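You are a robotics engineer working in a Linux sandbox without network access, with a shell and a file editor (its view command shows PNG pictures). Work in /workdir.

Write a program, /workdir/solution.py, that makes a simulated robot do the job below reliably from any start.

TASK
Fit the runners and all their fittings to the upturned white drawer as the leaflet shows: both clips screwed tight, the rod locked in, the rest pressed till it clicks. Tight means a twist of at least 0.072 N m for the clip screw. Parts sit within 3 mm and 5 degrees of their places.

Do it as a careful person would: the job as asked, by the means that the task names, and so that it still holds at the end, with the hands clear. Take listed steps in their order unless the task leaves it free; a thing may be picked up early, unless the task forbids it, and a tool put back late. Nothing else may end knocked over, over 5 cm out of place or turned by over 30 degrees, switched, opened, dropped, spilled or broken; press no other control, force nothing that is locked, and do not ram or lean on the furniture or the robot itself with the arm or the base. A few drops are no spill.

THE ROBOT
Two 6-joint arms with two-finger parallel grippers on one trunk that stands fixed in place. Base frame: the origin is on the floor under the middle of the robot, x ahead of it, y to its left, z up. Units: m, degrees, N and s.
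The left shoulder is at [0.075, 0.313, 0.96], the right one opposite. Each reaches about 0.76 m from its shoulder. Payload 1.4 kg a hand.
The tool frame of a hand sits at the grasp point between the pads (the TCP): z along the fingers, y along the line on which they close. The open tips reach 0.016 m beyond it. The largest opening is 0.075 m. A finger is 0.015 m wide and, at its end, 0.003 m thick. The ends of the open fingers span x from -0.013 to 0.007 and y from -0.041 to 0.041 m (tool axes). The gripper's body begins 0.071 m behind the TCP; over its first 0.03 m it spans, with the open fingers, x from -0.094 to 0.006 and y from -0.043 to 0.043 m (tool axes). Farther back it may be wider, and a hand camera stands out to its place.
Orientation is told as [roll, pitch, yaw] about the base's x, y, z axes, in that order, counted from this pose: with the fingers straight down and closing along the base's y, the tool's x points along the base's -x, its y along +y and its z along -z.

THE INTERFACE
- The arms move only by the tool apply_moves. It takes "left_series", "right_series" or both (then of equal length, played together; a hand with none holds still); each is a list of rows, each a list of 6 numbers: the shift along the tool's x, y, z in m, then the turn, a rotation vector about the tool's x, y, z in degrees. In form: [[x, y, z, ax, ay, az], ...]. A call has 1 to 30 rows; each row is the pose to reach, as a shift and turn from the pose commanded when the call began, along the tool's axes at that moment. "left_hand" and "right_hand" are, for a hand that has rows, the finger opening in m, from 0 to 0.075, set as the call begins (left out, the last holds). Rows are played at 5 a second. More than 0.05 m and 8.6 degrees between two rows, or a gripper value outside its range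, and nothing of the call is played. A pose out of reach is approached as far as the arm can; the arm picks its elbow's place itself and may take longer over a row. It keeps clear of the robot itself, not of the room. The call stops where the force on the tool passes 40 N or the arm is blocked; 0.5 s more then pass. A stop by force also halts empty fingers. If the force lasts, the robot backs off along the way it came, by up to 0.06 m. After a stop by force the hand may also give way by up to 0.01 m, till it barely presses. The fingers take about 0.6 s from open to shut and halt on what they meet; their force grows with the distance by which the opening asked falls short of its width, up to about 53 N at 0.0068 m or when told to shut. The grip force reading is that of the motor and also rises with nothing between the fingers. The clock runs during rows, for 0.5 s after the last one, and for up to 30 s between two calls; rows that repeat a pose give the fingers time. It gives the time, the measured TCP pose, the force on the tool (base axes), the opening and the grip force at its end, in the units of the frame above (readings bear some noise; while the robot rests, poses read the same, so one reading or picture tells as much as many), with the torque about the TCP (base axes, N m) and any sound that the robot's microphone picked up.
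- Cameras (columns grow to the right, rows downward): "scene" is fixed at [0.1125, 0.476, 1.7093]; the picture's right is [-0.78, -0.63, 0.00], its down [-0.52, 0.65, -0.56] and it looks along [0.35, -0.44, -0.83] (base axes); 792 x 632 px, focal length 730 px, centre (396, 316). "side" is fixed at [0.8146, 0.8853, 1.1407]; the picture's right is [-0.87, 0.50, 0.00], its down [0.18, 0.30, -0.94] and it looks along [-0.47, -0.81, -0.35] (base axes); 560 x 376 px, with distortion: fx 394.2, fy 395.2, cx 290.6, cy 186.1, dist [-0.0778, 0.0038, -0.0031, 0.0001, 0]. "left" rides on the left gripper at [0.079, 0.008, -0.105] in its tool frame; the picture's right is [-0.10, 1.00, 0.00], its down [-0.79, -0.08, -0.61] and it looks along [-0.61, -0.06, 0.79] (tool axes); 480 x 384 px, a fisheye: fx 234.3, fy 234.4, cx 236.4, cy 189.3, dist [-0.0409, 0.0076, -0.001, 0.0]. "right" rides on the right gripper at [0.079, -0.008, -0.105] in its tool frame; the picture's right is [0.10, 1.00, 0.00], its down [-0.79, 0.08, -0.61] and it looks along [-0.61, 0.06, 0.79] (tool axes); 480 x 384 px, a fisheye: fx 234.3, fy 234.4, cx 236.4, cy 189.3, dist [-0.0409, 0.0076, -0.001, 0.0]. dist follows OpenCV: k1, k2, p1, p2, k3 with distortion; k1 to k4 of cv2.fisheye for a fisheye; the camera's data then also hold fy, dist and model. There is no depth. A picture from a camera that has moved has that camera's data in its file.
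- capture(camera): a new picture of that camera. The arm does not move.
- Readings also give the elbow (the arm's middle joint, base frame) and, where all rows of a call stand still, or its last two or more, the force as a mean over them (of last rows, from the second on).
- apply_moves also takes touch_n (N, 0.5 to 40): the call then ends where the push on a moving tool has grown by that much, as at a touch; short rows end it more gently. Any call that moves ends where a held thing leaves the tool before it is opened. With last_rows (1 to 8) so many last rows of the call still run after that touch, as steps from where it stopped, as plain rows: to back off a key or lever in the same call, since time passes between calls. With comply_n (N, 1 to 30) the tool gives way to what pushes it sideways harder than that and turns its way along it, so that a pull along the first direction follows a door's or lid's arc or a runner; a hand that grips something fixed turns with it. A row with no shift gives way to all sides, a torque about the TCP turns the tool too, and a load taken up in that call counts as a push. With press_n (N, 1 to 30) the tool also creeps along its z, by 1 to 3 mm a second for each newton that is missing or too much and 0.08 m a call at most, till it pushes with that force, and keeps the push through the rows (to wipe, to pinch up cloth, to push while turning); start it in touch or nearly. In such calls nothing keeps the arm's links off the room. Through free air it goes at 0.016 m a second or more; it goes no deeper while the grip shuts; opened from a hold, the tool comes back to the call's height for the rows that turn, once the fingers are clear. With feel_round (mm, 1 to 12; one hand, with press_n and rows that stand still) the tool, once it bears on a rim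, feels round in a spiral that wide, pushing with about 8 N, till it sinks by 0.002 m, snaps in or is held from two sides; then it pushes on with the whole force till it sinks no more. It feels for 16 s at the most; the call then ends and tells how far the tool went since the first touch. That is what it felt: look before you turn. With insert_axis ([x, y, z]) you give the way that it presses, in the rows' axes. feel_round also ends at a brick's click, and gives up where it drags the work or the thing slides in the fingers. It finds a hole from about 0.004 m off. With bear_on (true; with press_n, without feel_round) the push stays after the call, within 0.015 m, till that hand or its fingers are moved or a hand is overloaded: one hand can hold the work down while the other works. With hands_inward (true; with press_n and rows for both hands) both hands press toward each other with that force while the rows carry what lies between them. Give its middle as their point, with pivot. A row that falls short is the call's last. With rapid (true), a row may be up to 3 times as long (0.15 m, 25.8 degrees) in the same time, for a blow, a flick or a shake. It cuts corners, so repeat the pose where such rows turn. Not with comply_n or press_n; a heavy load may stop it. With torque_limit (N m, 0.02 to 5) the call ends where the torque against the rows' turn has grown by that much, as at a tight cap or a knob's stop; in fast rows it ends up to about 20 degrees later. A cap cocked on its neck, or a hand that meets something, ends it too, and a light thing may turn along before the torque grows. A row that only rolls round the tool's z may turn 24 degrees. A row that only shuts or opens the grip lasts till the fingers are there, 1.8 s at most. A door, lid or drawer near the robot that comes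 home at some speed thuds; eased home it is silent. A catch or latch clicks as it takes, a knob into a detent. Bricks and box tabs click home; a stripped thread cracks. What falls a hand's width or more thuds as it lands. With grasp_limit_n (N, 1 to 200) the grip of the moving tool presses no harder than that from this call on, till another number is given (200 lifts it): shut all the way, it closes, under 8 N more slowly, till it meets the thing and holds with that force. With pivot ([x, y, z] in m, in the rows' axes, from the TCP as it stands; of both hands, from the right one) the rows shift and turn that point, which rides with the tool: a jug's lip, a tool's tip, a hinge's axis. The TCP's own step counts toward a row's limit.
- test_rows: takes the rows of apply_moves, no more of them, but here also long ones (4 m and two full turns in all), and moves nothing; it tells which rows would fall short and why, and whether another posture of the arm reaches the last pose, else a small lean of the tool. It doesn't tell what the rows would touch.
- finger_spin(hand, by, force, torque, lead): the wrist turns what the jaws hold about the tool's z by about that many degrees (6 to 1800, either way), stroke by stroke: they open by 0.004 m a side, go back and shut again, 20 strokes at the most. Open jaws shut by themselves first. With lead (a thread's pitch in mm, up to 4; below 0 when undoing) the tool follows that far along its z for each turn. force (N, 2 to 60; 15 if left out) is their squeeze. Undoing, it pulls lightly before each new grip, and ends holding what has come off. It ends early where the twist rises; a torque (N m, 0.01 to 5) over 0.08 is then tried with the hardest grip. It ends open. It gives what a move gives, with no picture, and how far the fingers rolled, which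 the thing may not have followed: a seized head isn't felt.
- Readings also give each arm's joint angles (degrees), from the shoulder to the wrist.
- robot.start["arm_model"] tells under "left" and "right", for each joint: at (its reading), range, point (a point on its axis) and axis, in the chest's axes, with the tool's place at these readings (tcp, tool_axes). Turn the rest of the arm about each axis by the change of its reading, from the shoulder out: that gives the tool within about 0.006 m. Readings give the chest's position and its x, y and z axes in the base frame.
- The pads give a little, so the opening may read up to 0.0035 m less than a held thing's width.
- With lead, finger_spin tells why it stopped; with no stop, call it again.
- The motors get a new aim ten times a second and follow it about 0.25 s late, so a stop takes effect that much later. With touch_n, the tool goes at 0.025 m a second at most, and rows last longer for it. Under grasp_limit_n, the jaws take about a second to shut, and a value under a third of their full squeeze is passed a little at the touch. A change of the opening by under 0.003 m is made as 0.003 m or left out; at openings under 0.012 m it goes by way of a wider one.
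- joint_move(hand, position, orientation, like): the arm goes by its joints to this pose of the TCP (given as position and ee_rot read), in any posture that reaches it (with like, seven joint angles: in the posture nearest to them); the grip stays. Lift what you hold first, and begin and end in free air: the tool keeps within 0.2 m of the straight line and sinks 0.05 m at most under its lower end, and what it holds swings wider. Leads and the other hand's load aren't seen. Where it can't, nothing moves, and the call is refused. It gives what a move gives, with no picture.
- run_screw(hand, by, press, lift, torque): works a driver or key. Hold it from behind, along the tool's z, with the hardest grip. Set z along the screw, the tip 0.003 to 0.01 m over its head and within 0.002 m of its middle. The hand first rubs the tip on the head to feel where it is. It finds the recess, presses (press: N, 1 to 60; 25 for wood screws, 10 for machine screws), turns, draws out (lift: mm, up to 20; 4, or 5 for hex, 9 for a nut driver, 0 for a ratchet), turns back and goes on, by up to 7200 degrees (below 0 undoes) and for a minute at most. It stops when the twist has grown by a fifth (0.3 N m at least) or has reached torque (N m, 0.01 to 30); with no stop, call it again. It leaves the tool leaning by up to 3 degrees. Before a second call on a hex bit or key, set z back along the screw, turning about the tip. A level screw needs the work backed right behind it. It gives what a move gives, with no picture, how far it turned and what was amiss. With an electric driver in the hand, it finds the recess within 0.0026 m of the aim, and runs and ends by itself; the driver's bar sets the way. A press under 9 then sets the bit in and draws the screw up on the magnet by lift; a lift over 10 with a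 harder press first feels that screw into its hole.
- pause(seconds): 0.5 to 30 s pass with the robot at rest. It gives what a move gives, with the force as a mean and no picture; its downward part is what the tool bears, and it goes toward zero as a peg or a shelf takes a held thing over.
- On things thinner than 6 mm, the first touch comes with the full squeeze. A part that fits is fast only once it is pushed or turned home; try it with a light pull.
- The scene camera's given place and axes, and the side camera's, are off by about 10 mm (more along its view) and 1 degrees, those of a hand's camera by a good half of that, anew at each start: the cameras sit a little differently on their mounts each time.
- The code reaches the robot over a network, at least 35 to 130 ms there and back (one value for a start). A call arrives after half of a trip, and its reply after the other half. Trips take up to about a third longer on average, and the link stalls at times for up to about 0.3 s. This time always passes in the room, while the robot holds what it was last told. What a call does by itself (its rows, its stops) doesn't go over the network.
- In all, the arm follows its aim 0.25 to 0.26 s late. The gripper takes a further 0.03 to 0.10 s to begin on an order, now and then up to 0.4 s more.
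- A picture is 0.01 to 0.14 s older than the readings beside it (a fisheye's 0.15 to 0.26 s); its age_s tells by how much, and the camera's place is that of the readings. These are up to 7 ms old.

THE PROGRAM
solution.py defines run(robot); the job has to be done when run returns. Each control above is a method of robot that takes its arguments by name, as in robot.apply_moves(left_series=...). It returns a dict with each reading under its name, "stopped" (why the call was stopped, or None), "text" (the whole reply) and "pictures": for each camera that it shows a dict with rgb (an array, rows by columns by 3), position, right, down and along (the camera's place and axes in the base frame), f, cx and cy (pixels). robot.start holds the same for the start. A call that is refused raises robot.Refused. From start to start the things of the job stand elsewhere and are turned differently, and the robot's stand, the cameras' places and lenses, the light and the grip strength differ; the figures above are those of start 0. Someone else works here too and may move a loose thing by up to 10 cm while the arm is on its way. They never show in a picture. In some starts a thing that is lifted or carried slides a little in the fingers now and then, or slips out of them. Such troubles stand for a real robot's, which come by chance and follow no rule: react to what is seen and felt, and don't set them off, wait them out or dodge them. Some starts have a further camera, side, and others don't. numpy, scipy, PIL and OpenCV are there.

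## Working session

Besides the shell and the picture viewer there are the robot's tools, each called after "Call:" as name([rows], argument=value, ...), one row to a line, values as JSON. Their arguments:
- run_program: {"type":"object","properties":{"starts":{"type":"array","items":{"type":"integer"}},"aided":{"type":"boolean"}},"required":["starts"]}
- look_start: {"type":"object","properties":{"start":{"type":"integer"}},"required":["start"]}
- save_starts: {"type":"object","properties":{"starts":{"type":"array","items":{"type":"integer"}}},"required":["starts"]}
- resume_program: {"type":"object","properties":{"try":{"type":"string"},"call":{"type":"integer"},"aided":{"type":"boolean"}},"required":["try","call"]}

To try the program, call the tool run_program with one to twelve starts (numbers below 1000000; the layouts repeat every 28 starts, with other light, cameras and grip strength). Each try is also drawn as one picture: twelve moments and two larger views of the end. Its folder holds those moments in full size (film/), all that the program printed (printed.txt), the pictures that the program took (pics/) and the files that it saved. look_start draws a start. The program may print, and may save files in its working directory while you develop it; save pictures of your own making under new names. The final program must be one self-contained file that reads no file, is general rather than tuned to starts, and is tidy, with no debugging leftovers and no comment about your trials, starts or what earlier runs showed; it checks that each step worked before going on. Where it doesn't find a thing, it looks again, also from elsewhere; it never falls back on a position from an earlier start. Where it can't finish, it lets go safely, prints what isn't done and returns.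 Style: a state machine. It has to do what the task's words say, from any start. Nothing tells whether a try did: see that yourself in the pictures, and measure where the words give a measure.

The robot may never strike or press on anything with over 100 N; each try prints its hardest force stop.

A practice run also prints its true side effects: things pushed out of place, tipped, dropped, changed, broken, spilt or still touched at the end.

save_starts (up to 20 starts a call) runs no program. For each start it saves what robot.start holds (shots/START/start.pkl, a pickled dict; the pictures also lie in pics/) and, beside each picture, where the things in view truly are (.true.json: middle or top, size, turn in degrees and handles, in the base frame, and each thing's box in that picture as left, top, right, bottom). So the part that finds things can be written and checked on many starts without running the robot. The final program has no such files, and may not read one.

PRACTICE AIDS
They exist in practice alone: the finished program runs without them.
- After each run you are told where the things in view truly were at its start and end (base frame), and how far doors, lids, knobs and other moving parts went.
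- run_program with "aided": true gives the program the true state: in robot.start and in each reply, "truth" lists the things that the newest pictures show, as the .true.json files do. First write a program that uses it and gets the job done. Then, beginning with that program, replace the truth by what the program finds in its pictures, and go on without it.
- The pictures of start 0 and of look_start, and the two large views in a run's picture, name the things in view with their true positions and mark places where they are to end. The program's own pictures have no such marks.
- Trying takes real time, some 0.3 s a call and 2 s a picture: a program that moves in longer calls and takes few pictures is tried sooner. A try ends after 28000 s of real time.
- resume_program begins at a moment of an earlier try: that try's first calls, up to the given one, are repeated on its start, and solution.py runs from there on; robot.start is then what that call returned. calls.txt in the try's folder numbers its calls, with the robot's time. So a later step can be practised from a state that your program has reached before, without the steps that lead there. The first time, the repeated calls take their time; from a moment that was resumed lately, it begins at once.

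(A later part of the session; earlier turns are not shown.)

```bash
cd /workdir && cat src/h_grasp.py
```

```text
# ---------------------------------------------------------------- ways to hold a part

GRIP_POINT = vec(1, 0, 7) * MM
TAKING_GAPS = ((7, 7, 0.0), (4.5, 4.5, 0.4), (2.7, 2.7, 1.3), (1.2, 6, 2.2), (6, 1.2, 2.2))
LEAVING_GAPS = ((3.5, 3.5, 0.0), (1.7, 1.7, 0.8))
TIGHTNESS = vec(np.inf, 4.0, 1.8, 0.7, 0.0)
REGRASP = 5.0
SLANTS = attitudes(range(0, 66, 5), 10)
STAGES = [(-0.09, 0.3), (-0.11, 0.23), (-0.03, 0.23), (0.0, 0.31), (-0.03, 0.02), (0.07, 0.25), (-0.1, 0.34), (0.04, 0.03),
          (-0.04, 0.495), (0.04, 0.5), (-0.1, 0.52), (-0.01, 0.545)]


def pad_lines():
    """Places on and round a pad in mm: x, z, how far the pad recedes there, and 1 on its rim, 2 inside, 0 beside it."""
    profile, rows = np.array(FINGER)[::-1], []
    for z in (12.7, 10.6, 8.6, 6.6, 4.5, 2, -1, -5, -11, -19, -30, -44, -60):
        near, far, recess = (np.interp(z, profile[:, 0], profile[:, k]) for k in (1, 2, 3))
        for x in np.linspace(far + 0.3, near - 0.3, 2 + int((near - far) / (2.6 if z > -3 else 9))):
            rows.append([x, z, recess, 0 if z > 11 else 1 + (-3 < z < 9 and far + 1.5 < x < near - 1.5)])
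        rows += [[x, z, recess, 0] for x in (far - 2, near + 2)]
    return np.array(rows, np.float32)


PAD = pad_lines()


def extents(solids, points, axis):
    """Where lines through the points, along an axis of the solids' frame, first enter and last leave them."""
    low, high = np.full(len(points), np.inf), np.full(len(points), -np.inf)
    for s in solids:
        across = np.delete(np.arange(3), axis)
        at = np.flatnonzero(((points >= s.V.min(0)) & (points <= s.V.max(0)))[:, across].all(1))
        slope = np.where(np.abs(s.N[:, axis]) < 1e-6, 1e-6, s.N[:, axis])
        t = -(points[at][:, across] @ s.N[:, across].T + s.D) / slope
        enter, leave = t[:, slope < 0].max(1), t[:, slope > 0].min(1)
        at, enter, leave = at[enter < leave], enter[enter < leave], leave[enter < leave]
        low[at], high[at] = np.minimum(low[at], enter), np.maximum(high[at], leave)
    return low, high


class Grips:
    """Tool poses in a part's frame that hold it, with the width held, the width to pass over and a cost."""

    def __init__(self, R, p, width, span, cost, attitude):
        self.R, self.p, self.width, self.span, self.cost, self.attitude = R, p, width, span, cost, attitude

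    def __len__(self):
        return len(self.p)

    @staticmethod
    def single(held, width):
        G = inv(held)
        return Grips(G[None, :3, :3], G[None, :3, 3], vec(width), vec(width), vec(0), np.zeros(1, int))

    @staticmethod
    def of(part):
        solids = [s for s in part.shape.solids if not s.flat]
        main = np.vstack([s.V for s in solids[:3 if part.kind.name == 'bearing' else 1]])
        low, high = np.maximum(main.min(0), -0.078), np.minimum(main.max(0), 0.078)
        if part.kind.name == 'damper':
            solids = solids[:-1]
        elif part.kind.name == 'screw':
            low[2] = -0.006
        steps = [np.linspace(a + MM, b - MM, 7 if b - a > 0.012 else 5) for a, b in zip(low, high)]
        along = None if part.axis is None else int(part.axis.argmax())
        found = []
        for axis in range(3) if along is None else (1, along):
            u, v = np.delete(np.arange(3), axis)
            spots = np.array([a * np.eye(3)[u] + b * np.eye(3)[v] for a in steps[u] for b in steps[v]])
            for sign in (1, -1)[:1 if axis == 1 and len(part.twins) > 1 else 2]:
                for swing in range(0, 1 if axis == along else 360, 10):
                    y = sign * np.eye(3)[axis]
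                    z = turn(y, swing) @ np.eye(3)[u]
                    found.append(Grips._tried(part, solids, np.c_[np.cross(y, z), y, z], spots, axis, len(found)))
        return Grips(*map(np.concatenate, zip(*found)))

    @staticmethod
    def _tried(part, solids, R, spots, axis, attitude):
        p = spots - R @ GRIP_POINT
        lines = p[:, None] + (PAD[:, :2] * MM) @ R[:, ::2].T
        low, high = (e.reshape(len(p), -1) for e in extents(solids, lines.reshape(-1, 3), axis))
        low, high, on, inner = low + PAD[:, 2] * MM, high - PAD[:, 2] * MM, PAD[:, 3] > 0, PAD[:, 3] > 1
        bottom, top = np.minimum(low[:, on].min(1), 1), np.maximum(high[:, on].max(1), -1)
        both = (low < bottom[:, None] + 0.4 * MM) & (high > top[:, None] - 0.4 * MM)
        middle, count = (top + bottom) / 2, (both & inner).sum(1)
        span = 2 * np.maximum(high.max(1) - middle, middle - low.min(1))
        p[:, axis] += middle
        palm = (part.shape.points[::4] - p[:, None]) @ R
        clear = ~((palm[..., 2] < -0.06) & (palm[..., 0] > -0.1) & (palm[..., 0] < 0.11)).any(1)
        keep = np.flatnonzero((count > 1) & (span < WIDEST - 0.004) & (top - bottom > 0.003) & clear)
        touch = both[keep] & on
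        centre = touch @ PAD[:, :2] / touch.sum(1, keepdims=True)
        spread = np.sqrt((touch * ((PAD[:, :2] - centre[:, None]) ** 2).sum(2)).sum(1) / touch.sum(1))
        depth = TIP / MM - np.where(touch, PAD[:, 1], 99).min(1)
        lever = np.linalg.norm(np.delete(spots[keep] - part.balance, axis, 1), axis=1) / (0.6 * part.shape.radius + 0.004)
        cost = 2.5 / spread + 8 / depth ** 2 + 1.5 * (np.abs(centre[:, 0] - 1) / 6) ** 3 + 0.6 * lever ** 2 - 0.7
        return np.repeat(R[None], len(keep), 0), p[keep], (top - bottom)[keep], span[keep], cost, np.full(len(keep), attitude)


def rate(arm, space, R, p, width, span, gaps, rise=0.0):
    """The cost of standing at each tool pose with the fingers round a part, and the number of the best gaps."""
    cost, choice = np.full(len(p), np.inf), np.zeros(len(p), int)
    at = np.flatnonzero(R[:, 2, 2] < -0.3)
    if len(at):
        q, room = arm.calibration.joints_many(R[at], p[at])
        at, q, room = at[room > 2], q[room > 2], room[room > 2]
    if len(at) and rise:
        room = np.minimum(room, arm.calibration.joints_many(R[at], p[at] + rise * EZ)[1])
        at, q, room = at[room > 2], q[room > 2], room[room > 2]
    if not len(at):
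        return cost, choice
    shut = space.clearance(arm.hand, R[at], p[at], q, width[at])
    for k, (a, b, price) in enumerate(gaps):
        i = np.flatnonzero((cost[at] > price + TIGHTNESS[shut]) & (span[at] + (a + b) * MM < WIDEST))
        if len(i):
            j = at[i]
            level = space.clearance(arm.hand, R[j], p[j] + R[j, :, 1] * (a - b) * MM / 2, q[i], span[j] + (a + b) * MM)
            total = price + TIGHTNESS[np.minimum(level, shut[i])]
            choice[j[total < cost[j]]] = k
            cost[j] = np.minimum(cost[j], total)
    cost[at] += np.maximum(6 / room - 0.4, 0) + 1.5 * R[at, 2, 1] ** 2
    return cost, choice


def pinches(points, middle, radius, R):
    """Places at which the tool, turned by R, pinches a body of these points: turns, places, widths, spans and costs."""
    up = approach(pose(R))
    across = np.cross(R[:, 1], up)
    sides = np.linspace(*np.clip(np.percentile((points - middle) @ across, (15, 85)), -0.06, 0.06), 5)
    p = np.array([middle + s * across + h * up for s in sides for h in (-0.007, -0.0045, -0.002, 0, 0.002)]) - R @ GRIP_POINT
    x, y, z = ((points @ R)[None] - (p @ R)[:, None]).astype(np.float32).transpose(2, 0, 1)
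    depth = TIP - z
    inside = np.minimum(np.minimum(depth, 0.0068 - x), 0.75 * (x + 0.003 + 0.9 * depth))
    (low, high), (first, last), (inner, outer) = ((np.where(m, y, 1).min(1), np.where(m, y, -1).max(1))
                                                  for m in (inside > 0, inside > -0.002, (inside > 0) & (depth > 0.003)))
    keep = (outer - inner > 0.004) & (high - low < 0.06)
    ends = [(inside > 0) & (np.abs(y - end[:, None]) < 0.0008) for end in (low, high)]
    a, b = (np.c_[(x * m).sum(1), (z * m).sum(1)] / np.maximum(m.sum(1), 1)[:, None] for m in ends)
    width, centre = np.maximum(high - low, MM), (high + low) / 2
    lever = np.linalg.norm(((middle - p) @ R)[:, ::2] - (a + b) / 2, axis=1) / (0.6 * radius + 0.004)
    slant = np.linalg.norm(a - b, axis=1) / width
    cost = 3 * slant ** 2 + ((width - outer + inner) / 0.002) ** 2 + 1.5 * lever ** 2
    keep &= cost < 6
    span = 2 * np.maximum(last - centre, centre - first)
    return np.repeat(R[None], keep.sum(), 0), (p + np.outer(centre, R[:, 1]))[keep], width[keep], span[keep], cost[keep]


def placed(grips, R, p):
    """The grips' tool poses for a part at each of these poses, and the number of the grip in each."""
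    return (R[:, None] @ grips.R).reshape(-1, 3, 3), (grips.p @ R.transpose(0, 2, 1) + p[:, None]).reshape(-1, 3), \
        np.tile(np.arange(len(grips)), len(R))


def turned(R, p, turns, pivots):
    return turns @ R, pivots + (turns @ (p - pivots)[..., None])[..., 0]


def approach(T):
    """The way up from a grip that keeps the pads sliding along the part."""
    return unit(EZ - T[2, 1] * T[:3, 1])


class Plan:
    """Chooses grips that bring a part home, by way of laying it down and taking it anew where one grip won't do."""

    def __init__(self, arm, part, space, owner=None):
        """With owner, the plan of the hand on the part's side, that hand goes on from where this one lays the part down."""
        if part.grips is None:
            part.grips = Grips.of(part)
        self.arm, self.part, self.space, self.grips, self.owner = arm, part, space, part.grips, owner
        self.onward = np.mean([self.at_seat(self.grips, lift).min(0) for lift in (0, -0.0006)], 0)
        self.stages = self.values = None

    def at_seat(self, grips, lift):
        """The cost of bringing the part home with each grip, for each of its turns that look the same."""
        part = self.part
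        at = part.seat[:3, 3] + (part.kind.stands + lift) * EZ
        R, p, g = placed(grips, part.seat[:3, :3] @ part.twins, np.tile(at, (len(part.twins), 1)))
        cost = rate(self.arm, self.space, R, p, grips.width[g], grips.span[g], LEAVING_GAPS, part.kind.depth + 0.006)[0]
        at = np.flatnonzero(np.isfinite(cost))
        if len(at):
            pegs = ((part.pegs - grips.p[g[at]])[:, None] @ grips.R[g[at]])[:, 0]
            pushing = loaded(self.arm.hand, self.arm.calibration.joints_many(R[at], p[at])[0], pegs, -part.kind.push * EZ)
            cost[at] += np.clip(5 - room_of(self.arm.hand, pushing), 0, 30)
        overhang = np.linalg.norm((R @ (WRIST - GRIP_POINT))[:, :2], axis=1)
        aside = np.linalg.norm((grips.p + grips.R @ GRIP_POINT - part.pegs)[g, :2], axis=1) / (0.012 + 0.1 * part.shape.radius)
        return (cost + 3 * (1 + R[:, 2, 2]) + 5 * overhang + 0.6 * np.minimum(aside, 1.5) ** 2).reshape(len(part.twins), -1)

    def _stances(self, grips, down, tilted):
        """Tool poses for the part lying on the plane z = 0, or held a little short of that; their costs, grips and turns."""
        part = self.part
        turns = facing(down) @ part.twins
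        R, p, g = placed(grips, turns, -turns @ part.balance)
        twin = np.repeat(np.arange(len(turns)), len(grips))
        keep = (R[:, 2, 2] < -0.15) & (np.abs(R[:, 2, 1]) < (0.96 if part.axis is None or len(grips) == 1 else 0.3))
        R, p, g, twin = R[keep], p[keep], g[keep], twin[keep]
        lean = np.cross(R[:, :, 2], -EZ) + 1e-9
        axes, tilts = lean / np.linalg.norm(lean, axis=1, keepdims=True), np.radians(np.arange(0, 36, 3))
        up = (np.cos(tilts)[:, None, None] * EZ + np.sin(tilts)[:, None, None] * np.cross(EZ, axes))[:, :, None] @ turns[twin]
        rising = np.diff(-(up[:, :, 0].astype(np.float32) @ (part.hull - part.balance).T.astype(np.float32)).min(2), axis=0) > 0
        safe = np.maximum(3 * rising.cumprod(0).sum(0) - 9, 0) if tilted else 0 * g
        lean = Rotation.from_rotvec(axes * np.radians(tilted * safe)[:, None]).as_matrix() if len(R) else R
        R, p = turned(R, p, lean, 0 * p)
        p[:, 2] += 0.0015 * tilted - ((lean @ turns[twin])[:, 2] @ (part.hull - part.balance).T).min(1)
        sides = SKIN[:, 3] * R[:, 2, 1:2] * (grips.span[g, None] / 2 + 0.003)
        heights = (R[:, 2] @ SKIN[:, :3].T * MM + p[:, 2:] + sides) / MM
        level = sum((heights > np.take(HEADROOM, k + SKIN[:, 4].astype(int))).all(1) for k in range(4))
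        keep = level > 0
        return R[keep], p[keep], TIGHTNESS[level[keep]] + tilted * (0.5 + safe[keep] / 20), g[keep], twin[keep]

    def _on_stages(self, grips, rest, gaps, tilted):
        """For each stage of this rest and each grip: the cost of standing there, and the tool poses that were judged."""
        stages = [s for s in self.stages if s[0] == rest]
        R, p, flat, g, twin = self._stances(grips, self.part.rests[rest][0], tilted)
        costs = np.full((len(stages), len(grips)), np.inf)
        if not len(p) or not stages:
            return costs, []
        order = np.argsort(flat + 0.3 * grips.cost[g])
        _, first, member = np.unique((twin * 1000 + grips.attitude[g])[order], return_index=True, return_inverse=True)
        first, member = order[first], member[np.argsort(order)]
        frames = np.array([s[1] for s in stages])
        Rs, ps, _ = placed(Grips(R[first], p[first], *[None] * 4), frames[:, :3, :3], frames[:, :3, 3])
        each = np.tile(g[first], len(stages))
        cost = rate(self.arm, self.space, Rs, ps, grips.width[each], grips.span[each], gaps, 0.02)[0].reshape(len(stages), -1)
        cost = cost[:, member] + flat - np.minimum(flat[first][member], cost[:, member])
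        np.minimum.at(costs, (np.arange(len(stages))[:, None], g), cost)
        return costs, [frame @ pose(R[i], p[i]) for frame, i in zip(frames, cost.argmin(1))]

    def _places(self, side):
        """The middles of the stages on one side: on the drawer, on the board and on the table."""
        return [apply(self.space.table, vec(x, y * side, 0)) if y > 0.43 else vec(x, y * side, (BOARD_TOP if y > 0.15 else FLOOR_TOP) * MM)
                for x, y in STAGES]

    def _find_stages(self):
        """Flat free places where the part can lie: the rest, a frame on the ground and the part's pose."""
        part, space, self.stages, places = self.part, self.space, [], 0
        for at in self._places(part.side):
            before = len(self.stages)
            if places == 4 or abs(at[1]) < 0.15 and list(PAINTS)[main_paint(part)] in ('ivory', 'steel', 'grey'):
                continue
            for rest, (down, margin) in enumerate(part.rests):
                for yaw in range(0, 360 * (margin > 9), 30):
                    frame, R = pose(turn(EZ, yaw), at), facing(down)
                    T = frame @ pose(R, -R @ part.balance - EZ * (R[2] @ (part.hull - part.balance).T).min())
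                    points = apply(T, part.shape.points[::5])
                    if np.abs(space.height(points, 5) - HEADROOM[5] * MM - at[2]).max() < 0.002:
                        self.stages.append((rest, frame, T))
            places += len(self.stages) > before
        self.stages.sort(key=lambda s: s[0])

    def widen(self):
        """Works out what it costs to get home from each stage, and with each grip by way of a stage."""
        if self.stages is not None:
            return
        if self.owner:
            self.owner.widen()
            self.stages, self.values = self.owner.stages, self.owner.values
        else:
            self._find_stages()
            self.values = np.zeros(0)
        if not self.stages:
            return
        rests = range(len(self.part.rests))
        lay = np.min([np.vstack([self._on_stages(self.grips, rest, LEAVING_GAPS[:1], tilted)[0] for rest in rests])
                      for tilted in (0, 1)], 0)
        if self.owner:
            self.onward = np.minimum(self.onward, (lay + self.values[:, None]).min(0))
            return
        take = np.vstack([self._on_stages(self.grips, rest, TAKING_GAPS[1:2], 0)[0] for rest in rests]) + self.grips.cost
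        risk = np.array([REGRASP + 25 / self.part.rests[s[0]][1] for s in self.stages])
        for _ in range(4):
            self.values = (take + self.onward).min(1) + risk
            self.onward = np.minimum(self.onward, (lay + self.values[:, None]).min(0))

    def _as_it_lies(self):
        """What it costs to get home from a stage on which the part lies as it does now."""
        part = self.part
        rest = np.argmax([(part.twins @ down @ part.T[2, :3] * -1).max() + (margin > 9) for down, margin in part.rests])
        return min([value for value, stage in zip(self.values, self.stages) if stage[0] == rest] + [30])

    def _best(self, R, p, width, span, cost, failed):
        """Of these tool poses round the part: the number, the open hand's pose, the opening and the cost of the best, or None."""
        if not len(p):
            return None
        more, choice = rate(self.arm, self.space, R, p, width, span, TAKING_GAPS, 0.02)
        cost = cost + more + 1.0 * (1 + R[:, 2, 2])
        for T in failed:
            cost += 4 * np.exp((np.sum(R * T[:3, :3], (1, 2)) - 3) / 0.15)
        for i in np.argsort(cost)[:min(np.isfinite(cost).sum(), 60)]:
            a, b, _ = TAKING_GAPS[choice[i]]
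            tool, opening = pose(R[i], p[i] + R[i, :, 1] * (a - b) * MM / 2), span[i] + (a + b) * MM
            if self.open_above(tool, opening):
                return i, tool, opening, cost[i]
        return None

    def _gripping(self, failed):
        """The best of the grips that hold the part squarely."""
        part, grips, twins = self.part, self.grips, self.part.twins
        R, p, g = placed(grips, part.T[:3, :3] @ twins, np.tile(part.T[:3, 3], (len(twins), 1)))
        at = np.flatnonzero((R[:, 2, 2] < -0.3) & np.isfinite(self.onward[g]))
        g = g[at]
        found = self._best(R[at], p[at], grips.width[g], grips.span[g], grips.cost[g] + self.onward[g], failed)
        if found is None:
            return None
        i, tool, opening, cost = found
        lying = part.T @ pose(twins[at[i] // len(grips)])
        held = inv(pose(grips.R[g[i]], grips.p[g[i]]))
        return Take(self, tool, opening, grips.width[g[i]], held, lying, cost - self.onward[g[i]], cost, False)

    def _snatching(self, failed):
        """The best way to pinch the part anyhow, only to carry it to where it can be gripped squarely."""
        part, R = self.part, SLANTS[np.abs(SLANTS[:, 2, 1]) < 0.5]
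        points = apply(part.T, part.shape.points[::1 + len(part.shape.points) // 350]).astype(np.float32)
        middle = apply(part.T, part.balance)
        nearest = points[np.linalg.norm(points - self.arm.calibration.base[:3, 3] - shoulder(self.arm.hand), axis=1).argmin()]
        R = R[self.arm.calibration.joints_many(R, (middle + nearest) / 2 - R @ GRIP_POINT)[1] > 1]
        R = R[np.argsort(2 * R[:, 2, 1] ** 2 + R[:, 2, 2] + np.random.default_rng(len(failed)).uniform(0, 1.5, len(R)))[:900]]
        found = [pinches(points, middle, part.shape.radius, attitude) for attitude in R]
        if not found:
            return None
        R, p, width, span, cost = map(np.concatenate, zip(*found))
        found = self._best(R, p, width, span, cost + 2.5, failed)
        if found is None:
            return None
        i, tool, opening, cost = found
        return Take(self, tool, opening, width[i], inv(pose(R[i], p[i])) @ part.T, part.T, cost, cost + self._as_it_lies() + 1.5, True)

    def open_above(self, T, opening):
        p = T[:3, 3] + np.outer((0.004, 0.01, 0.018, 0.026), approach(T))
        R = np.repeat(T[None, :3, :3], len(p), 0)
        q, room = self.arm.calibration.joints_many(R, p)
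        return room.min() > 0.5 and self.space.clearance(self.arm.hand, R, p, q, opening, 1).all()

    def take(self, failed=()):
        """The best way to take the part from where it lies, or None; failed lists tool poses that didn't work."""
        best = self._gripping(failed)
        if best is None or best.cost > REGRASP + 3:
            self.widen()
            best = self._gripping(failed)
        if self.part.state == 'loose' and (best is None or best.cost > REGRASP + 3 and best.strain > 2.5):
            best = cheapest([best, self._snatching(failed)])
        return best

    def leave(self, held, width, home=True):
        """Where the held part is to go: its pose, and whether that is its seat."""
        grip, part = Grips.single(held, width), self.part
        direct = np.min([self.at_seat(grip, lift)[:, 0] + lift / 0.001 for lift in (0, 0.0015)], 0) + (0 if home else np.inf)
        options = [(direct.min() - 2, part.seat @ pose(part.twins[direct.argmin()]), True)]
        if direct.min() > REGRASP + 3:
            self.widen()
            for rest in range(len(part.rests)):
                values = np.minimum(self.values[[s[0] == rest for s in self.stages]], 40)
                for tilted in (0, 0.5, 1):
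                    costs, tools = self._on_stages(grip, rest, LEAVING_GAPS, tilted)
                    options += [(cost + value, tool @ held, False) for cost, value, tool in zip(costs[:, 0], values, tools)]
        best = min(options, key=lambda option: option[0])
        return best[1:] if np.isfinite(best[0]) else (self._anyhow(held, width), False)

    def _anyhow(self, held, width):
        """The pose in which the part comes nearest to a stage, however it then falls."""
        turns, corners = SLANTS[SLANTS[:, 2, 2] < -0.7][::3], apply(held, self.part.hull)
        lowest = (turns[:, 2] @ corners.T).min(1)
        bottom = np.minimum(lowest, skin_at(turns, 0 * turns[:, 0], width + 0.007)[..., 2].min(1) - 0.0015)
        offsets = -(turns @ corners.mean(0)) * vec(1, 1, 0) - np.outer(bottom, EZ)
        places = [place * vec(1, 1, 0) for place in self._places(self.arm.side)]
        p = np.vstack([offsets + place + self.space.height(place, 7) * EZ - HEADROOM[7] * MM * EZ for place in places])
        R, widths = np.tile(turns, (len(places), 1, 1)), np.full(len(p), width)
        cost = np.minimum(rate(self.arm, self.space, R, p, widths, widths, LEAVING_GAPS, 0.02)[0], 50)
        drop = p[:, 2] + np.tile(lowest, len(places)) - np.repeat([self.space.height(place) for place in places], len(turns))
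        best = np.argmin(cost + drop / 0.002 + R[:, 2, 2])
        return pose(R[best], p[best]) @ held


class Take:
    """A planned grip: the tool's pose and opening, the width held, the part's pose in the hand and where it lies,
    the cost of the grip alone (strain) and with all that follows, and whether it is a mere pinch."""

    def __init__(self, plan, tool, opening, width, held, lying, strain, cost, rough):
        self.plan, self.tool, self.opening, self.width, self.held = plan, tool, opening, width, held
        self.lying, self.strain, self.cost, self.rough = lying, strain, cost, rough


def cheapest(takes):
    return min(filter(None, takes), key=lambda take: take.cost, default=None)


# ---------------------------------------------------------------- bringing a part into reach

HOOK_ATTITUDES = attitudes(range(30, 66, 5), 8)
HANDLES = {'left': ((-60, 60), 22, 20), 'right': ((-80, -50, -20, 10, 35, 60, 85), 18.5, 46)}
DRAG_LIFT = 11


def slide(hand, distance):
    """The board's motion when this hand's end goes so far away from the robot and the other end stays."""
    return nudge(np.r_[0, 0, 0, 0, 0, -SIGN[hand] * distance / (HANDLE_Y + 0.43)], -0.43 * SIGN[hand] * EY)


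def handle(arm, space, distance):
    """The tool's pose on the rod's cradle or on the driver's rails for dragging the board so far, and the width gripped.
    The hand leans the way that it pulls, as its wrist is weak across."""
    places, depth, width = HANDLES[arm.hand]
    way, best = np.sign(distance), (np.inf, None)
    for lean in range(5, 46, 5):
        R = np.repeat([turn(EY, way * lean) @ DOWN], len(places), 0)
        lowest = skin_at(R[:1], np.zeros((1, 3)), 0.0, SKIN[:TIP_SKIN])[..., 2].min()
        p = np.array([[x * MM - R[0, 0] @ GRIP_POINT, HANDLE_Y * arm.side, depth * MM - lowest] for x in places])
        q, room = arm.calibration.joints_many(R, p)
        for shift in (0, distance):
            moved = arm.calibration.joints_many(R, p + shift * EX)[0]
            pulling = loaded(arm.hand, moved, GRIP_POINT, DRAG_LIFT * EZ + 12 * way * EX)
            room = np.minimum(room, np.minimum(room_of(arm.hand, moved), room_of(arm.hand, pulling)))
        level = space.clearance(arm.hand, R, p + MM * EZ, q, (width + 12) * MM)
        cost = abs(lean - 32 + 8 * way) / 8 + TIGHTNESS[level] + np.clip(6 - room, 0, None)
        if cost.min() < best[0]:
            best = cost.min(), pose(R[0], p[cost.argmin()])
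    return best[1], width * MM


def hook(arm, part, space, crowded, length):
    """Tool poses that draw the part toward the shoulder, with the shut fingertips behind it; crowded is the space with the part."""
    middle = apply(part.T, part.balance) * vec(1, 1, 0)
    way = unit((apply(arm.calibration.base, shoulder(arm.hand)) - middle) * vec(1, 1, 0))
    across, top = np.cross(EZ, way), crowded.height(middle + np.outer(np.arange(-0.01, 0.01, MM), way)).max()
    R = HOOK_ATTITUDES[HOOK_ATTITUDES[:, :, 2] @ way < -0.4]
    skin = skin_at(R, 0 * R[:, 0], 0.0, SKIN[SKIN[:, 4] < 2])
    tips = skin[np.arange(len(R)), skin[..., 2].argmin(1)]
    best, steps = (np.inf, []), np.arange(0, length + 0.01, 0.005)
    for height in np.arange(0.002, max(top - 0.0045, 0.0021), 0.003):
        below = skin[..., 2] - tips[:, 2:] < max(top - height, 0.004)
        low, high = np.where(below, skin @ across, 1).min(1), np.where(below, skin @ across, -1).max(1)
        starts = middle + np.outer(height - tips[:, 2], EZ) - np.outer(tips @ way, way) - np.outer((low + high) / 2, across)
        at = np.arange(len(R))
        for behind in np.arange(0.004, part.shape.radius + 0.05, 0.002):
            p = starts[at] - behind * way
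            q, room = arm.calibration.joints_many(R[at], p) if len(at) else (None, at)
            if not (room > 2).any():
                break
            at, p, q, room = (a[room > 2] for a in (at, p, q, room))
            free = crowded.clearance(arm.hand, R[at], p, q, 0.0, 3) > 2
            cost = 3 * (1 + R[at, 2, 2]) + 4 * (height / top) ** 2 + 6 / room - (high - low)[at] / 0.02
            for i in np.flatnonzero(free)[np.argsort(cost[free])][:5]:
                Rs, ps = np.repeat(R[None, at[i]], len(steps), 0), p[i] + np.outer(steps, way)
                qs, rooms = arm.calibration.joints_many(Rs, ps)
                count = np.cumprod((rooms > 2) & (space.clearance(arm.hand, Rs, ps, qs, 0.0, 2) > 1)).sum()
                total = cost[i] + 4 * (1 - count / len(steps))
                if count > 3 and total < best[0]:
                    best = total, [pose(Rs[0], place) for place in ps[:count]]
            at = at[~free]
    return best[1]
```

```bash
cd /workdir && cat src/e_arm.py src/f_scene.py
```

```text
# ---------------------------------------------------------------- one arm

PLAY = np.radians([0.35, 1.2, 0.9, 0.7, 0.55, 0.6])
SHAKE = vec(1, -1, 1, -1, 1, 1)
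SHOULDER, WRIST_JOINTS = np.eye(6)[1], vec(0, 0, 0, 1, 1, 1)
SWINGS = (1.9, -1.45, 0.9)
USUAL_BIAS = np.radians([0.03, 0.1, 0.2, 0, 0, 0.08])
FLOOR = LOW + vec(0.02, 0.02, 0.33, 0.02, 0.02, 0.02)


def play_at(q):
    """How far each joint's command leads it before friction lets it move; the shoulder's play grows with its load."""
    return PLAY * (1 + SHOULDER * max(2.4 * levers(q[None])[0, 1] - 0.75, -0.1))


class Calibration:
    """Learns the true tool pose, in the board frame, for the joint angles that are read.

    The state holds the base's pose, joint offsets, the tool's offset, backlash, sag and a local remainder.
    """

    SPREAD = np.r_[[0.025, 0.025, 0.012], np.radians([1, 1, 2]), np.radians([0.6, 1.0, 1.0, 3.5, 2.0, 1.5]), [0.003, 0.003, 0.005],
                   np.radians([1.0] * 3), np.radians([0.08] * 6), np.radians([0, 1.5, 1.5, 4.0, 2.0, 0])]
    USUAL = np.r_[np.zeros(14), 0.005, np.zeros(3), np.radians([0.22, 0.08, 0.03, 0.08, 0.13, 0.08, 0, 2.0, -1.0, 5.0, 2.5, 0])]
    LOCAL = np.r_[[0.0006] * 3, np.radians([0.12] * 3)]

    def __init__(self, hand, board):
        self.hand, self.start, self.pivot = hand, inv(board), vec(0, 0.2 * SIGN[hand], 0.1)
        self.x = np.r_[self.USUAL, np.zeros(6)]
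        self.P = np.diag(np.r_[self.SPREAD, self.LOCAL] ** 2)
        self.last, self.base = None, self.start

    def _kept(self, q):
        return 0.0 if self.last is None else math.exp(-norm(q - self.last) / 0.5)

    def _bent(self, q, lag=0.0):
        return q + self.x[6:12] + self.x[18:24] * np.tanh(lag / PLAY) + self.x[24:30] * levers(q)

    def _features(self, q, lag):
        T, none = self.true(q, lag), np.zeros((3, 3))
        J, R = np.kron(np.eye(2), self.base[:3, :3]) @ jacobian(self.hand, self._bent(q[None], lag)[0]), T[:3, :3]
        lever = np.cross(np.eye(3), T[:3, 3] - self.pivot).T
        return np.hstack([np.r_[np.eye(3), none], np.r_[lever, np.eye(3)], J, np.r_[R, none], np.r_[none, R],
                          J * np.tanh(lag / PLAY), J * levers(q[None])])

    def excess(self, q, lag, goal):
        """How far the joints truly stand from where they would at the readings goal."""
        return (self._bent(q[None], lag) - self._bent(goal[None]))[0]

    def doubt(self, q):
        F = self._features(q, 0.0)
        return F @ self.P[:-6, :-6] @ F.T + np.diag(self.LOCAL ** 2)

    def true_many(self, q, lag=0.0):
        R, p = forward_many(self.hand, self._bent(q, lag))
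        return self.base[:3, :3] @ R @ exp3(self.x[15:18]), apply(self.base, p + R @ self.x[12:15])

    def true(self, q, lag=0.0):
        (R,), (p,) = self.true_many(q[None], lag)
        return nudge(self._kept(q) * self.x[-6:], p) @ pose(R, p)

    def joints_many(self, R, p):
        """Joint angles, and their room, at which the tool truly has these many poses."""
        back = inv(self.base)
        R = back[:3, :3] @ R @ exp3(-self.x[15:18])
        q = bent = solve_many(self.hand, R, apply(back, p) - R @ self.x[12:15])
        for _ in range(3):
            q = q + bent - self._bent(q)
        return q, np.where(bent[:, 2] > FORE_BEND + 0.05, room_of(self.hand, q), -10)

    def joints(self, T):
        q = self.joints_many(T[None, :3, :3], T[None, :3, 3])[0][0]
        T = nudge(-self._kept(q) * self.x[-6:], T[:3, 3]) @ T
        return self.joints_many(T[None, :3, :3], T[None, :3, 3])[0][0]

    def learn(self, q, lag, T, before, after):
        """Takes in a tool pose T that was fitted under the covariance before and came out with the covariance after."""
        kept, expected = self._kept(q), self.true(q, lag)
        fade = np.r_[np.ones(len(self.x) - 6), [kept] * 6]
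        self.x, self.P, self.last = self.x * fade, self.P * np.outer(fade, fade), q
        self.P[-6:, -6:] += np.diag(self.LOCAL ** 2 * (1.03 - kept ** 2))
        H, miss = np.c_[self._features(q, lag), np.eye(6)], offset_of(T @ inv(expected), expected[:3, 3])
        if miss @ np.linalg.solve(before, miss) > 20:
            self.P[:2, :2] += 0.5 * np.outer(miss[:2], miss[:2])
            self.P[-6:, -6:] += 0.25 * np.outer(miss, miss)
        news = np.linalg.inv(after) - np.linalg.inv(before)
        gain = self.P @ H.T @ np.linalg.inv(np.eye(6) + news @ H @ self.P @ H.T)
        self.x, self.P = self.x + gain @ np.linalg.solve(after, miss), self.P - gain @ news @ H @ self.P
        self.base = nudge(self.x[:6], self.pivot) @ self.start

    def follow(self, M, doubt):
        """Takes in that the board has slid by M, give or take the doubt."""
        self.start = self.base = inv(M) @ self.base
        self.x[:6], self.last = 0, None
        self.P[(0, 1, 5), (0, 1, 5)] += (doubt * vec(1, 1, 2)) ** 2


class Arm:
    """Moves one hand. Its joints are soft springs with friction, so fine moves shake them loose."""

    def __init__(self, robot, hand, board):
        self.robot, self.hand, self.side = robot, hand, SIGN[hand]
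        self.gripper, self.calibration = Gripper(hand), Calibration(hand, board)
        self.mount = self.gripper.camera
        self.opening, self.heard, self.bias, self.adrift = WIDEST, [], USUAL_BIAS, False
        self.burden, self.burden_at = 0.0, np.zeros(3)
        self.rest, self.shunned = solve(hand, pose(turn(EY, -25) @ DOWN, (0.32, 0.44 * self.side, 1.04))), []
        self.take(robot.start)
        self.command = self.read

    def take(self, reply):
        self.reply, self.read = reply, read_pose(self.hand, reply)
        self.q = solve(self.hand, self.read)
        self.listen(reply)
        self.width, self.squeeze = reply[self.hand + '_grip_width'], reply[self.hand + '_grasp_force']
        self.force = np.array(reply.get(self.hand + '_mean force', reply[self.hand + '_ft_force']))

    def listen(self, reply):
        self.heard += re.findall('snap|click|pop|crack|thud', str(reply.get('heard', '')))

    def lag(self):
        return np.clip(self.q - solve(self.hand, self.command), -2 * PLAY, 2 * PLAY)

    def pose(self):
        return self.calibration.true(self.q, self.lag())

    def joints_for(self, T):
        return self.calibration.joints(T)

    def play(self, path, opening=None, **options):
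        """Commands these joint angles in turn, one a row; tells whether all were played."""
        poses = []
        for q in path:
            T, before = forward(self.hand, np.clip(q, FLOOR, HIGH - 0.02)), poses[-1] if poses else self.command
            shift, swing = gap(before, T)
            n = int(max(shift / 0.048, swing / 8.3) / (3 if options.get('rapid') else 1)) + 1
            poses += [blend(before, T, (i + 1) / n) for i in range(n)]
        if opening is not None:
            self.opening = options[self.hand + '_hand'] = float(np.clip(opening, 0, WIDEST))
        for first in range(0, len(poses), 30):
            rows = [self.command] + poses[first:first + 30]
            self.take(self.robot.apply_moves(**{self.hand + '_series': rows_of(rows[0], rows[1:])}, **options))
            self.command = rows[-1]
            remarks = ' '.join(str(value) for name, value in self.reply.items() if 'out of reach' in name)
            short = re.search(r'row (\d+).*?short by (\d+\.?\d*)', remarks)
            if self.reply['stopped']:
                self.command = self.read
            elif short:
                aimed, before = rows[int(short[1])], rows[int(short[1]) - 1]
                self.command = blend(aimed, before, min(float(short[2]) / (gap(aimed, before)[0] + 1e-9), 1))
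            if self.reply['stopped'] or short:
                self.adrift = True
                return False
        return True

    def hold(self, rows=1, opening=None, **options):
        return self.play([solve(self.hand, self.command)] * rows, opening, **options)

    def flex(self, q, force, point):
        """How far the joints give under a force at a point of the tool."""
        lever = forward(self.hand, q)[:3, :3] @ point
        return jacobian(self.hand, q).T @ np.r_[force, np.cross(lever, force)] / SPRING

    def aim(self, q):
        """The command under which the arm, with what it carries, rests at these joint angles."""
        return q - self.bias - self.flex(q, -self.burden * EZ, self.burden_at)

    def led(self, path):
        """Rows along these joint angles in which each joint's command leads it by its friction's play."""
        return [self.aim(q) + play_at(q) * np.clip((q - before) / 0.003, -1, 1) for before, q in zip([self.q] + path, path)]

    def glide(self, goals, opening=None):
        """Goes through these joint angles, straight in joint space."""
        path, q = [], self.q
        for goal in goals:
            middle = [forward(self.hand, q + (goal - q) * s) for s in (0, 0.5, 1)]
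            shift, swing = np.add(gap(*middle[:2]), gap(*middle[1:]))
            n = int(max(shift / 0.04, swing / 7.5, np.abs(goal - q).max() / 0.2)) + 1
            path += [q + (goal - q) * (i + 1) / n for i in range(n)]
            q = goal
        path = self.led(path)
        done = self.play(path + path[-1:] * 2, opening)
        self.adrift |= np.abs((self.q - q) / play_at(q)).max() > 3
        return done

    @staticmethod
    def shaken(centres, sizes, joints=1):
        """Rows that swing the joints about these centres, by so many times their friction's play."""
        return [q + joints * SHAKE * np.sign(size) * (play + (abs(size) - 1) * PLAY ** 2 / play)
                for q, size, play in zip(centres, sizes, map(play_at, centres)) for _ in (0, 1)]

    def through(self, poses, size=1.25):
        """Rows that lead through these true poses, swinging so that friction doesn't bend the way."""
        return self.shaken([self.aim(self.joints_for(T)) for T in poses], size * (-1.0) ** np.arange(len(poses), 0, -1))

    def settle(self, T, by=(), opening=None, first=(), **options):
        """Comes to rest at the true pose T in free air, by way of some poses."""
        q = self.aim(self.joints_for(T))
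        return self.play(list(first) + self.through(by) + self.shaken([q] * 3, SWINGS) + [q], opening, **options)

    def anchor(self, T):
        """Finds what the arm is commanded after a stop, from where it comes to rest when it is sent to T in free air."""
        rests = 0
        for _ in range(8):
            if self.settle(T):
                resting = forward(self.hand, self.aim(self.q))
                rests = 1 + rests * (gap(resting, self.command)[0] < 0.007)
                note('anchor', off(resting, self.command))
                self.command = blend(self.command, resting, 1 / rests)
                self.adrift = rests < 3
                if not self.adrift:
                    break
        return not self.adrift

    def adapt(self, T, gain):
        """Learns from where the arm has come to rest, sent to T, what its command is off by."""
        miss = np.clip(self.q - self.joints_for(T), -0.5 * PLAY, 0.5 * PLAY)
        self.bias = self.bias + gain * (miss + 0.5 * (USUAL_BIAS - self.bias))

    def trimming(self, goal, point, free):
        """What the free joints must add to the goal to bring the tool's point there while the others stay where they stuck,
        and by how much the point misses if the shoulder alone moves."""
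        J, excess = jacobian(self.hand, goal), self.calibration.excess(self.q, self.lag(), goal)
        J[:3] += np.cross(J[3:].T, forward(self.hand, goal)[:3, :3] @ point).T
        J *= vec(1, 1, 0.3 + 0.7 * free[1], 0.02, 0.02, 0.05)[:, None]
        miss = J @ excess
        return np.linalg.lstsq(J * free, -J @ (excess * (1 - free)), rcond=1e-6)[0], norm(miss - J[:, 1] * miss[2] / J[2, 1])

    def trim(self, T):
        """Brings the fingertips to where they are at the pose T by the wrist alone."""
        goal = self.joints_for(T)
        q = np.where(WRIST_JOINTS, self.aim(goal) + self.trimming(goal, TIP * EZ, WRIST_JOINTS)[0], solve(self.hand, self.command))
        return self.play(self.shaken([q] * 3, SWINGS, WRIST_JOINTS) + [q])

    def land(self, T, point, force, by=()):
        """Shakes the hand to rest just over the pose T, lowers it by the shoulder alone and bears on lightly at the point."""
        goal, point = self.joints_for(T), apply(inv(T), point)
        lower = SHOULDER / -jacobian(self.hand, goal)[2, 1]
        over, down = self.aim(goal) - 0.0035 * lower, 0.0045 * lower + SHOULDER * play_at(goal)
        if not self.play(self.through(by) + self.shaken([over] * 3, SWINGS) + [over]):
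            return False
        change, miss = self.trimming(goal, point, WRIST_JOINTS + SHOULDER)
        rows, down = [], down + change * SHOULDER
        if miss > 0.0006:
            over = over + change * WRIST_JOINTS
            rows = self.shaken([over] * 3, SWINGS, WRIST_JOINTS)
        load, wrist = self.flex(goal, -force * EZ, point), WRIST_JOINTS * SHAKE * PLAY
        bearing = [over + down + share * load + swing * wrist for share, swing in ((0.6, 1), (1, 1), (1, -1), (1, -1), (1, 0))]
        return self.play(rows + [over + 0.6 * down, over + down] + bearing)

    def miss(self, T):
        return apply(self.pose(), TIP * EZ) - apply(T, TIP * EZ)

    def pushing(self, T, force, point):
        """The command that makes the tool, held at T, push with this force through this point."""
        q = self.joints_for(T)
        return self.aim(q) + self.flex(q, force, apply(inv(T), point))

    def view(self):
        reply = self.robot.capture(camera=self.hand)
        self.listen(reply)
        view = View(reply['pictures'][self.hand])
        view.T = self.pose() @ self.mount
        view.own = self.gripper.bodies(self.width, inv(self.mount))
        return view

    def find_mount(self, picture):
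        """Takes the camera's true place on the gripper from the outlines of the fingers; tells how well they fit."""
        view, bodies = View(picture), self.gripper.bodies(self.width)
        view.T = self.gripper.camera
        eye, prior = view.T[:3, 3], stiffness((0.004, 0.004, 0.009), 0.45, view.T[:3, :3])
        fit = max((Fit([view], bodies, [], eye, prior, start, (6, 4, 2.5, 1.5, 1.5)) for start in best_moves(view, bodies, eye, prior)),
                  key=lambda fit: fit.score)
        self.mount = inv(fit.M) @ view.T
        return fit.score

# ---------------------------------------------------------------- what is known of the scene

class Part:
    """One part: where it belongs, where it is (T) and in what state: slot, loose, lost, held, set (in its holes) or home."""

    def __init__(self, kind, hand):
        self.kind, self.hand, self.side = kind, hand, SIGN[hand]
        self.name = kind.name if kind.name == 'rod' else f'{hand} {kind.name}'
        self.shape = Shape(mirrored(kind.solids(self.side), self.side), 3 if kind.name in ('runner', 'rod') else 1.5)
        flip = vec(1, self.side, 1) * MM
        self.slot = pose(None, kind.slot * flip)
        self.seat = pose(turn(EZ, 90) if kind.name == 'rod' else None, kind.seat * flip)
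        self.T, self.state = self.slot, 'slot'
        self.axis = EX if kind.name == 'rod' else EZ if kind.folds == ROUND else None
        spins = [np.eye(3)] if self.axis is None else [turn(self.axis, a) for a in range(0, 360, 15)]
        self.twins = np.array([turn(EZ, a) @ R for a in (0, 180)[:max(kind.folds, 1)] for R in spins])
        self.hull = self.shape.V[ConvexHull(self.shape.V).vertices]
        self.balance = np.average([s.V.mean(0) for s in self.shape.solids], 0, [ConvexHull(s.V).volume for s in self.shape.solids])
        self.rests, self.grips = self._rests(), None
        self.pegs = vec(0, 0, 0) if kind.name == 'rod' else self.shape.V[self.shape.V[:, 2] < -MM].mean(0) * vec(1, 1, 0)
        self.glints = kind.name == 'screw'
        self.hint = self.doubted = self.presumed = None
        self.failed, self.tries, self.hooked, self.touched = [], 0, 0, False

    def _rests(self):
        """The part's downward directions when it lies on a flat top, each with the tilt that it then survives."""
        V = self.hull
        if self.axis is not None:
            V = V[np.abs(V[:, 1]) < 0.01 * MM]
            V = np.vstack([V + 0.05 * EY, V - 0.05 * EY])
        hull, rests = ConvexHull(V), []
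        for e in hull.equations:
            height = -(e[:3] @ self.balance + e[3])
            if any(between(e[:3], d) < 2 for down, _ in rests for d in self.twins @ down) or height > 0.04:
                continue
            flat = (V[np.abs(V @ e[:3] + e[3]) < 0.05 * MM] - self.balance) @ facing(e[:3]).T
            margin = math.degrees(math.atan2(-ConvexHull(flat[:, :2]).equations[:, 2].max(), height))
            if margin > 2:
                rests.append((e[:3], margin))
        return rests

    def body(self, T=None):
        return Body(self.shape, self.T if T is None else T, self.name)

    def nearest(self, T, goal):
        """Of the poses that look the same as T, the one nearest to goal."""
        R = max(T[:3, :3] @ self.twins, key=lambda R: np.sum(R * goal[:3, :3]))
        if self.axis is not None:
            R = R @ exp3(self.axis * (log3(R.T @ goal[:3, :3]) @ self.axis))
        return pose(R, T[:3, 3])

    def apart(self, A, B):
        """How far the part's farthest point moves from one pose to the other."""
        return float(np.linalg.norm(apply(self.nearest(A, B), self.hull) - apply(B, self.hull), axis=1).max())


def facing(down):
    """The least turn that makes this direction point down."""
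    axis = np.cross(down, -EZ)
    return turn(axis if norm(axis) > 1e-6 else EY, between(down, -EZ))


class Scene:
    def __init__(self):
        self.table = Body(Shape(table_solids(), 20), np.eye(4), 'table')
        self.board = Body(Shape(board_solids(), 4), np.eye(4), 'board')
        self.driver = Body(Shape(driver_solids(), 10), np.eye(4), 'driver')
        self.drawer = Body(Shape(drawer_solids(), 3), np.eye(4), 'drawer')
        self.parts = [Part(kind, hand) for kind in KINDS.values() for hand in SIGN if (kind.name, hand) != ('rod', 'right')]
        self.ground = ground_heights(self.table.T)

    def follow(self, M):
        """Takes in that the board has slid by M, and with it the frame in which all is told."""
        self.table = self.table.moved(inv(M))
        self.ground = ground_heights(self.table.T)
        for part in self.parts:
            if part.hint is not None and part.hint[2] < BOARD_TOP * MM:
                x, y, z = apply(inv(M), part.hint)
                part.hint = vec(math.copysign(max(abs(x), 0.187), x) if abs(y) < 0.43 else x, y, z)

    def displaced(self, hand):
        """How much farther from the robot this hand's end of the board is than it was at first."""
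        return apply(inv(self.table.T), HANDLE_Y * SIGN[hand] * EY)[0]

    def in_range(self, points):
        """Whether points lie where nothing but the table and the job's things is to be seen."""
        x, y, z = apply(inv(self.table.T), points).T
        behind = np.where(y > 0, 0.283, 0.235) + 0.2 * (np.abs(y) > 0.54)
        on_board = (z > 0.01) & (np.abs(points[:, :2]) < (0.176, 0.431)).all(1)
        return on_board | (z > -0.001) & (x > -0.1945) & (x < behind) & (y > -0.6) & (y < 0.58)

    def part(self, kind, hand):
        return next(p for p in self.parts if p.kind.name == kind and p.hand == hand)

    def bodies(self, *states, without=None):
        return [p.body() for p in self.parts if p.state in states and p is not without]

    def landmarks(self, without=None):
        return [self.board, self.drawer] + self.bodies('slot', 'home', without=without)

    def surroundings(self, without=None):
        return [self.table, self.driver] + self.bodies('loose', 'set', without=without)

    def locate(self, view, covariance, without=None, start=None):
        """Corrects a view's pose by the board and what is fixed on it; covariance is about the camera's place."""
        moving, fixed, eye = self.landmarks(without), self.surroundings(without), view.T[:3, 3]
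        prior = np.linalg.inv(covariance)

        def merit(fit):
            x = offset_of(fit.M, eye)
            return fit.score - min(0.012 * x @ prior @ x, 0.15 if fit.count > 300 else 1.0)

        spread = view.focal[0] * (math.sqrt(np.trace(covariance[3:, 3:])) + math.sqrt(np.trace(covariance[:3, :3])) / 0.2)
        fits = [Fit([view], moving, fixed, eye, prior, start, (5, 3.5, 2.5, 1.5))]
        if merit(fits[0]) < 0.55 or spread > 10 and start is None:
            for start in best_swings(view, moving, fixed, min(max(2 * spread, 10), 36), (-4, -2, 0, 2, 4) if spread > 12 else (0,), 3):
                fits.append(Fit([view], moving, fixed, eye, prior, start, (10, 8, 6, 4, 2.5, 1.5)))
                if merit(fits[-1]) > 0.6:
                    break
        best = max(fits, key=merit)
        return best, merit(best)


def about(covariance, old, new):
    """The covariance of a shift and turn about one point, told about another."""
    A = np.eye(6)
    A[:3, 3:] = np.cross(np.eye(3), new - old).T
    return A @ covariance @ A.T


def look(arm, scene, without=None, load=None):
    """A picture from the hand whose pose is found from the scene; the arm learns from it. load is a body in the tool frame."""
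    view, tool = arm.view(), arm.pose()
    fingers = view.own
    view.own = fingers + ([] if load is None else [load.moved(inv(arm.mount))])
    eye = view.T[:3, 3]
    doubt = 4 * about(arm.calibration.doubt(arm.q), tool[:3, 3], eye)
    start = search_board(view, scene, np.eye(4), 0.09, 8)[1] if arm.calibration.last is None else None
    fit, view.score = scene.locate(view, doubt, without, start)
    if view.score > 0.4 and fit.count > 60:
        view.T = inv(fit.M) @ view.T
        tool = view.T @ inv(arm.mount)
        arm.calibration.learn(arm.q, arm.lag(), tool, *(about(C, eye, tool[:3, 3]) for C in (doubt, fit.covariance)))
    view.tool, view.own = tool, fingers
    return view


def search_board(view, scene, middle, reach, swing):
    """The score and the pose of the board that fits the view best, within this reach and swing of a pose."""
    bodies = [scene.board, scene.drawer]
    edges = Edges(view, [b.moved(middle) for b in bodies], [scene.table.moved(middle)] + view.riders(), 150)
    if len(edges) < 20:
        return 0.0, middle
    steps = np.linspace(-reach, reach, 41 if reach < 0.1 else 61)
    shifts = np.array([[x, y, 0] for x in steps for y in steps])
    places, totals = [], []
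    for yaw in np.linspace(-swing, swing, 2 * round(swing / 3) + 1):
        M = nudge(np.r_[0, 0, 0, 0, 0, math.radians(yaw)], middle[:3, 3])
        P, _, normal = edges.place(M)
        pixels = view.project((P[:, None] + shifts).reshape(-1, 3))
        pure = edges.response(pixels.reshape(len(P), -1, 2), normal, 2.5)[1] * view.inside(pixels).reshape(len(P), -1)
        totals.append(edges.weight @ (pure ** 2 / (pure ** 2 + 2.0 ** 2)))
        places += [shifted(M @ middle, shift) for shift in shifts]
    found = []
    for i in np.argsort(-np.concatenate(totals))[:200]:
        if len(found) < 4 and all(gap(places[i], T)[0] > 0.1 * reach + 0.005 for _, T, _ in found):
            fit = Fit([view], [b.moved(places[i]) for b in bodies], [], places[i][:3, 3], stiffness(0.02, 2),
                      None, (14, 10, 8, 6, 4, 2.5, 1.5))
            found.append((fit.score * (fit.count > 150), places[i], fit.M @ places[i]))
    return max(found, key=lambda f: f[0])[::2]


def find_board(pictures, scene):
    """The board's pose in the base frame from the first picture that shows it, or None."""
    for camera in ('scene', 'side', 'left', 'right'):
        if camera in pictures:
            view = View(pictures[camera])
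            score, T = search_board(view, scene, pose(None, (0.45, 0, TABLE_HEIGHT)), 0.24, 18)
            if score > 0.35:
                eye = view.T[:3, 3]
                ray = T[:3, 3] - eye
                return pose(turn(EZ, math.degrees(math.atan2(T[1, 0], T[0, 0]))), eye + ray * (TABLE_HEIGHT - eye[2]) / ray[2])
    return None
```

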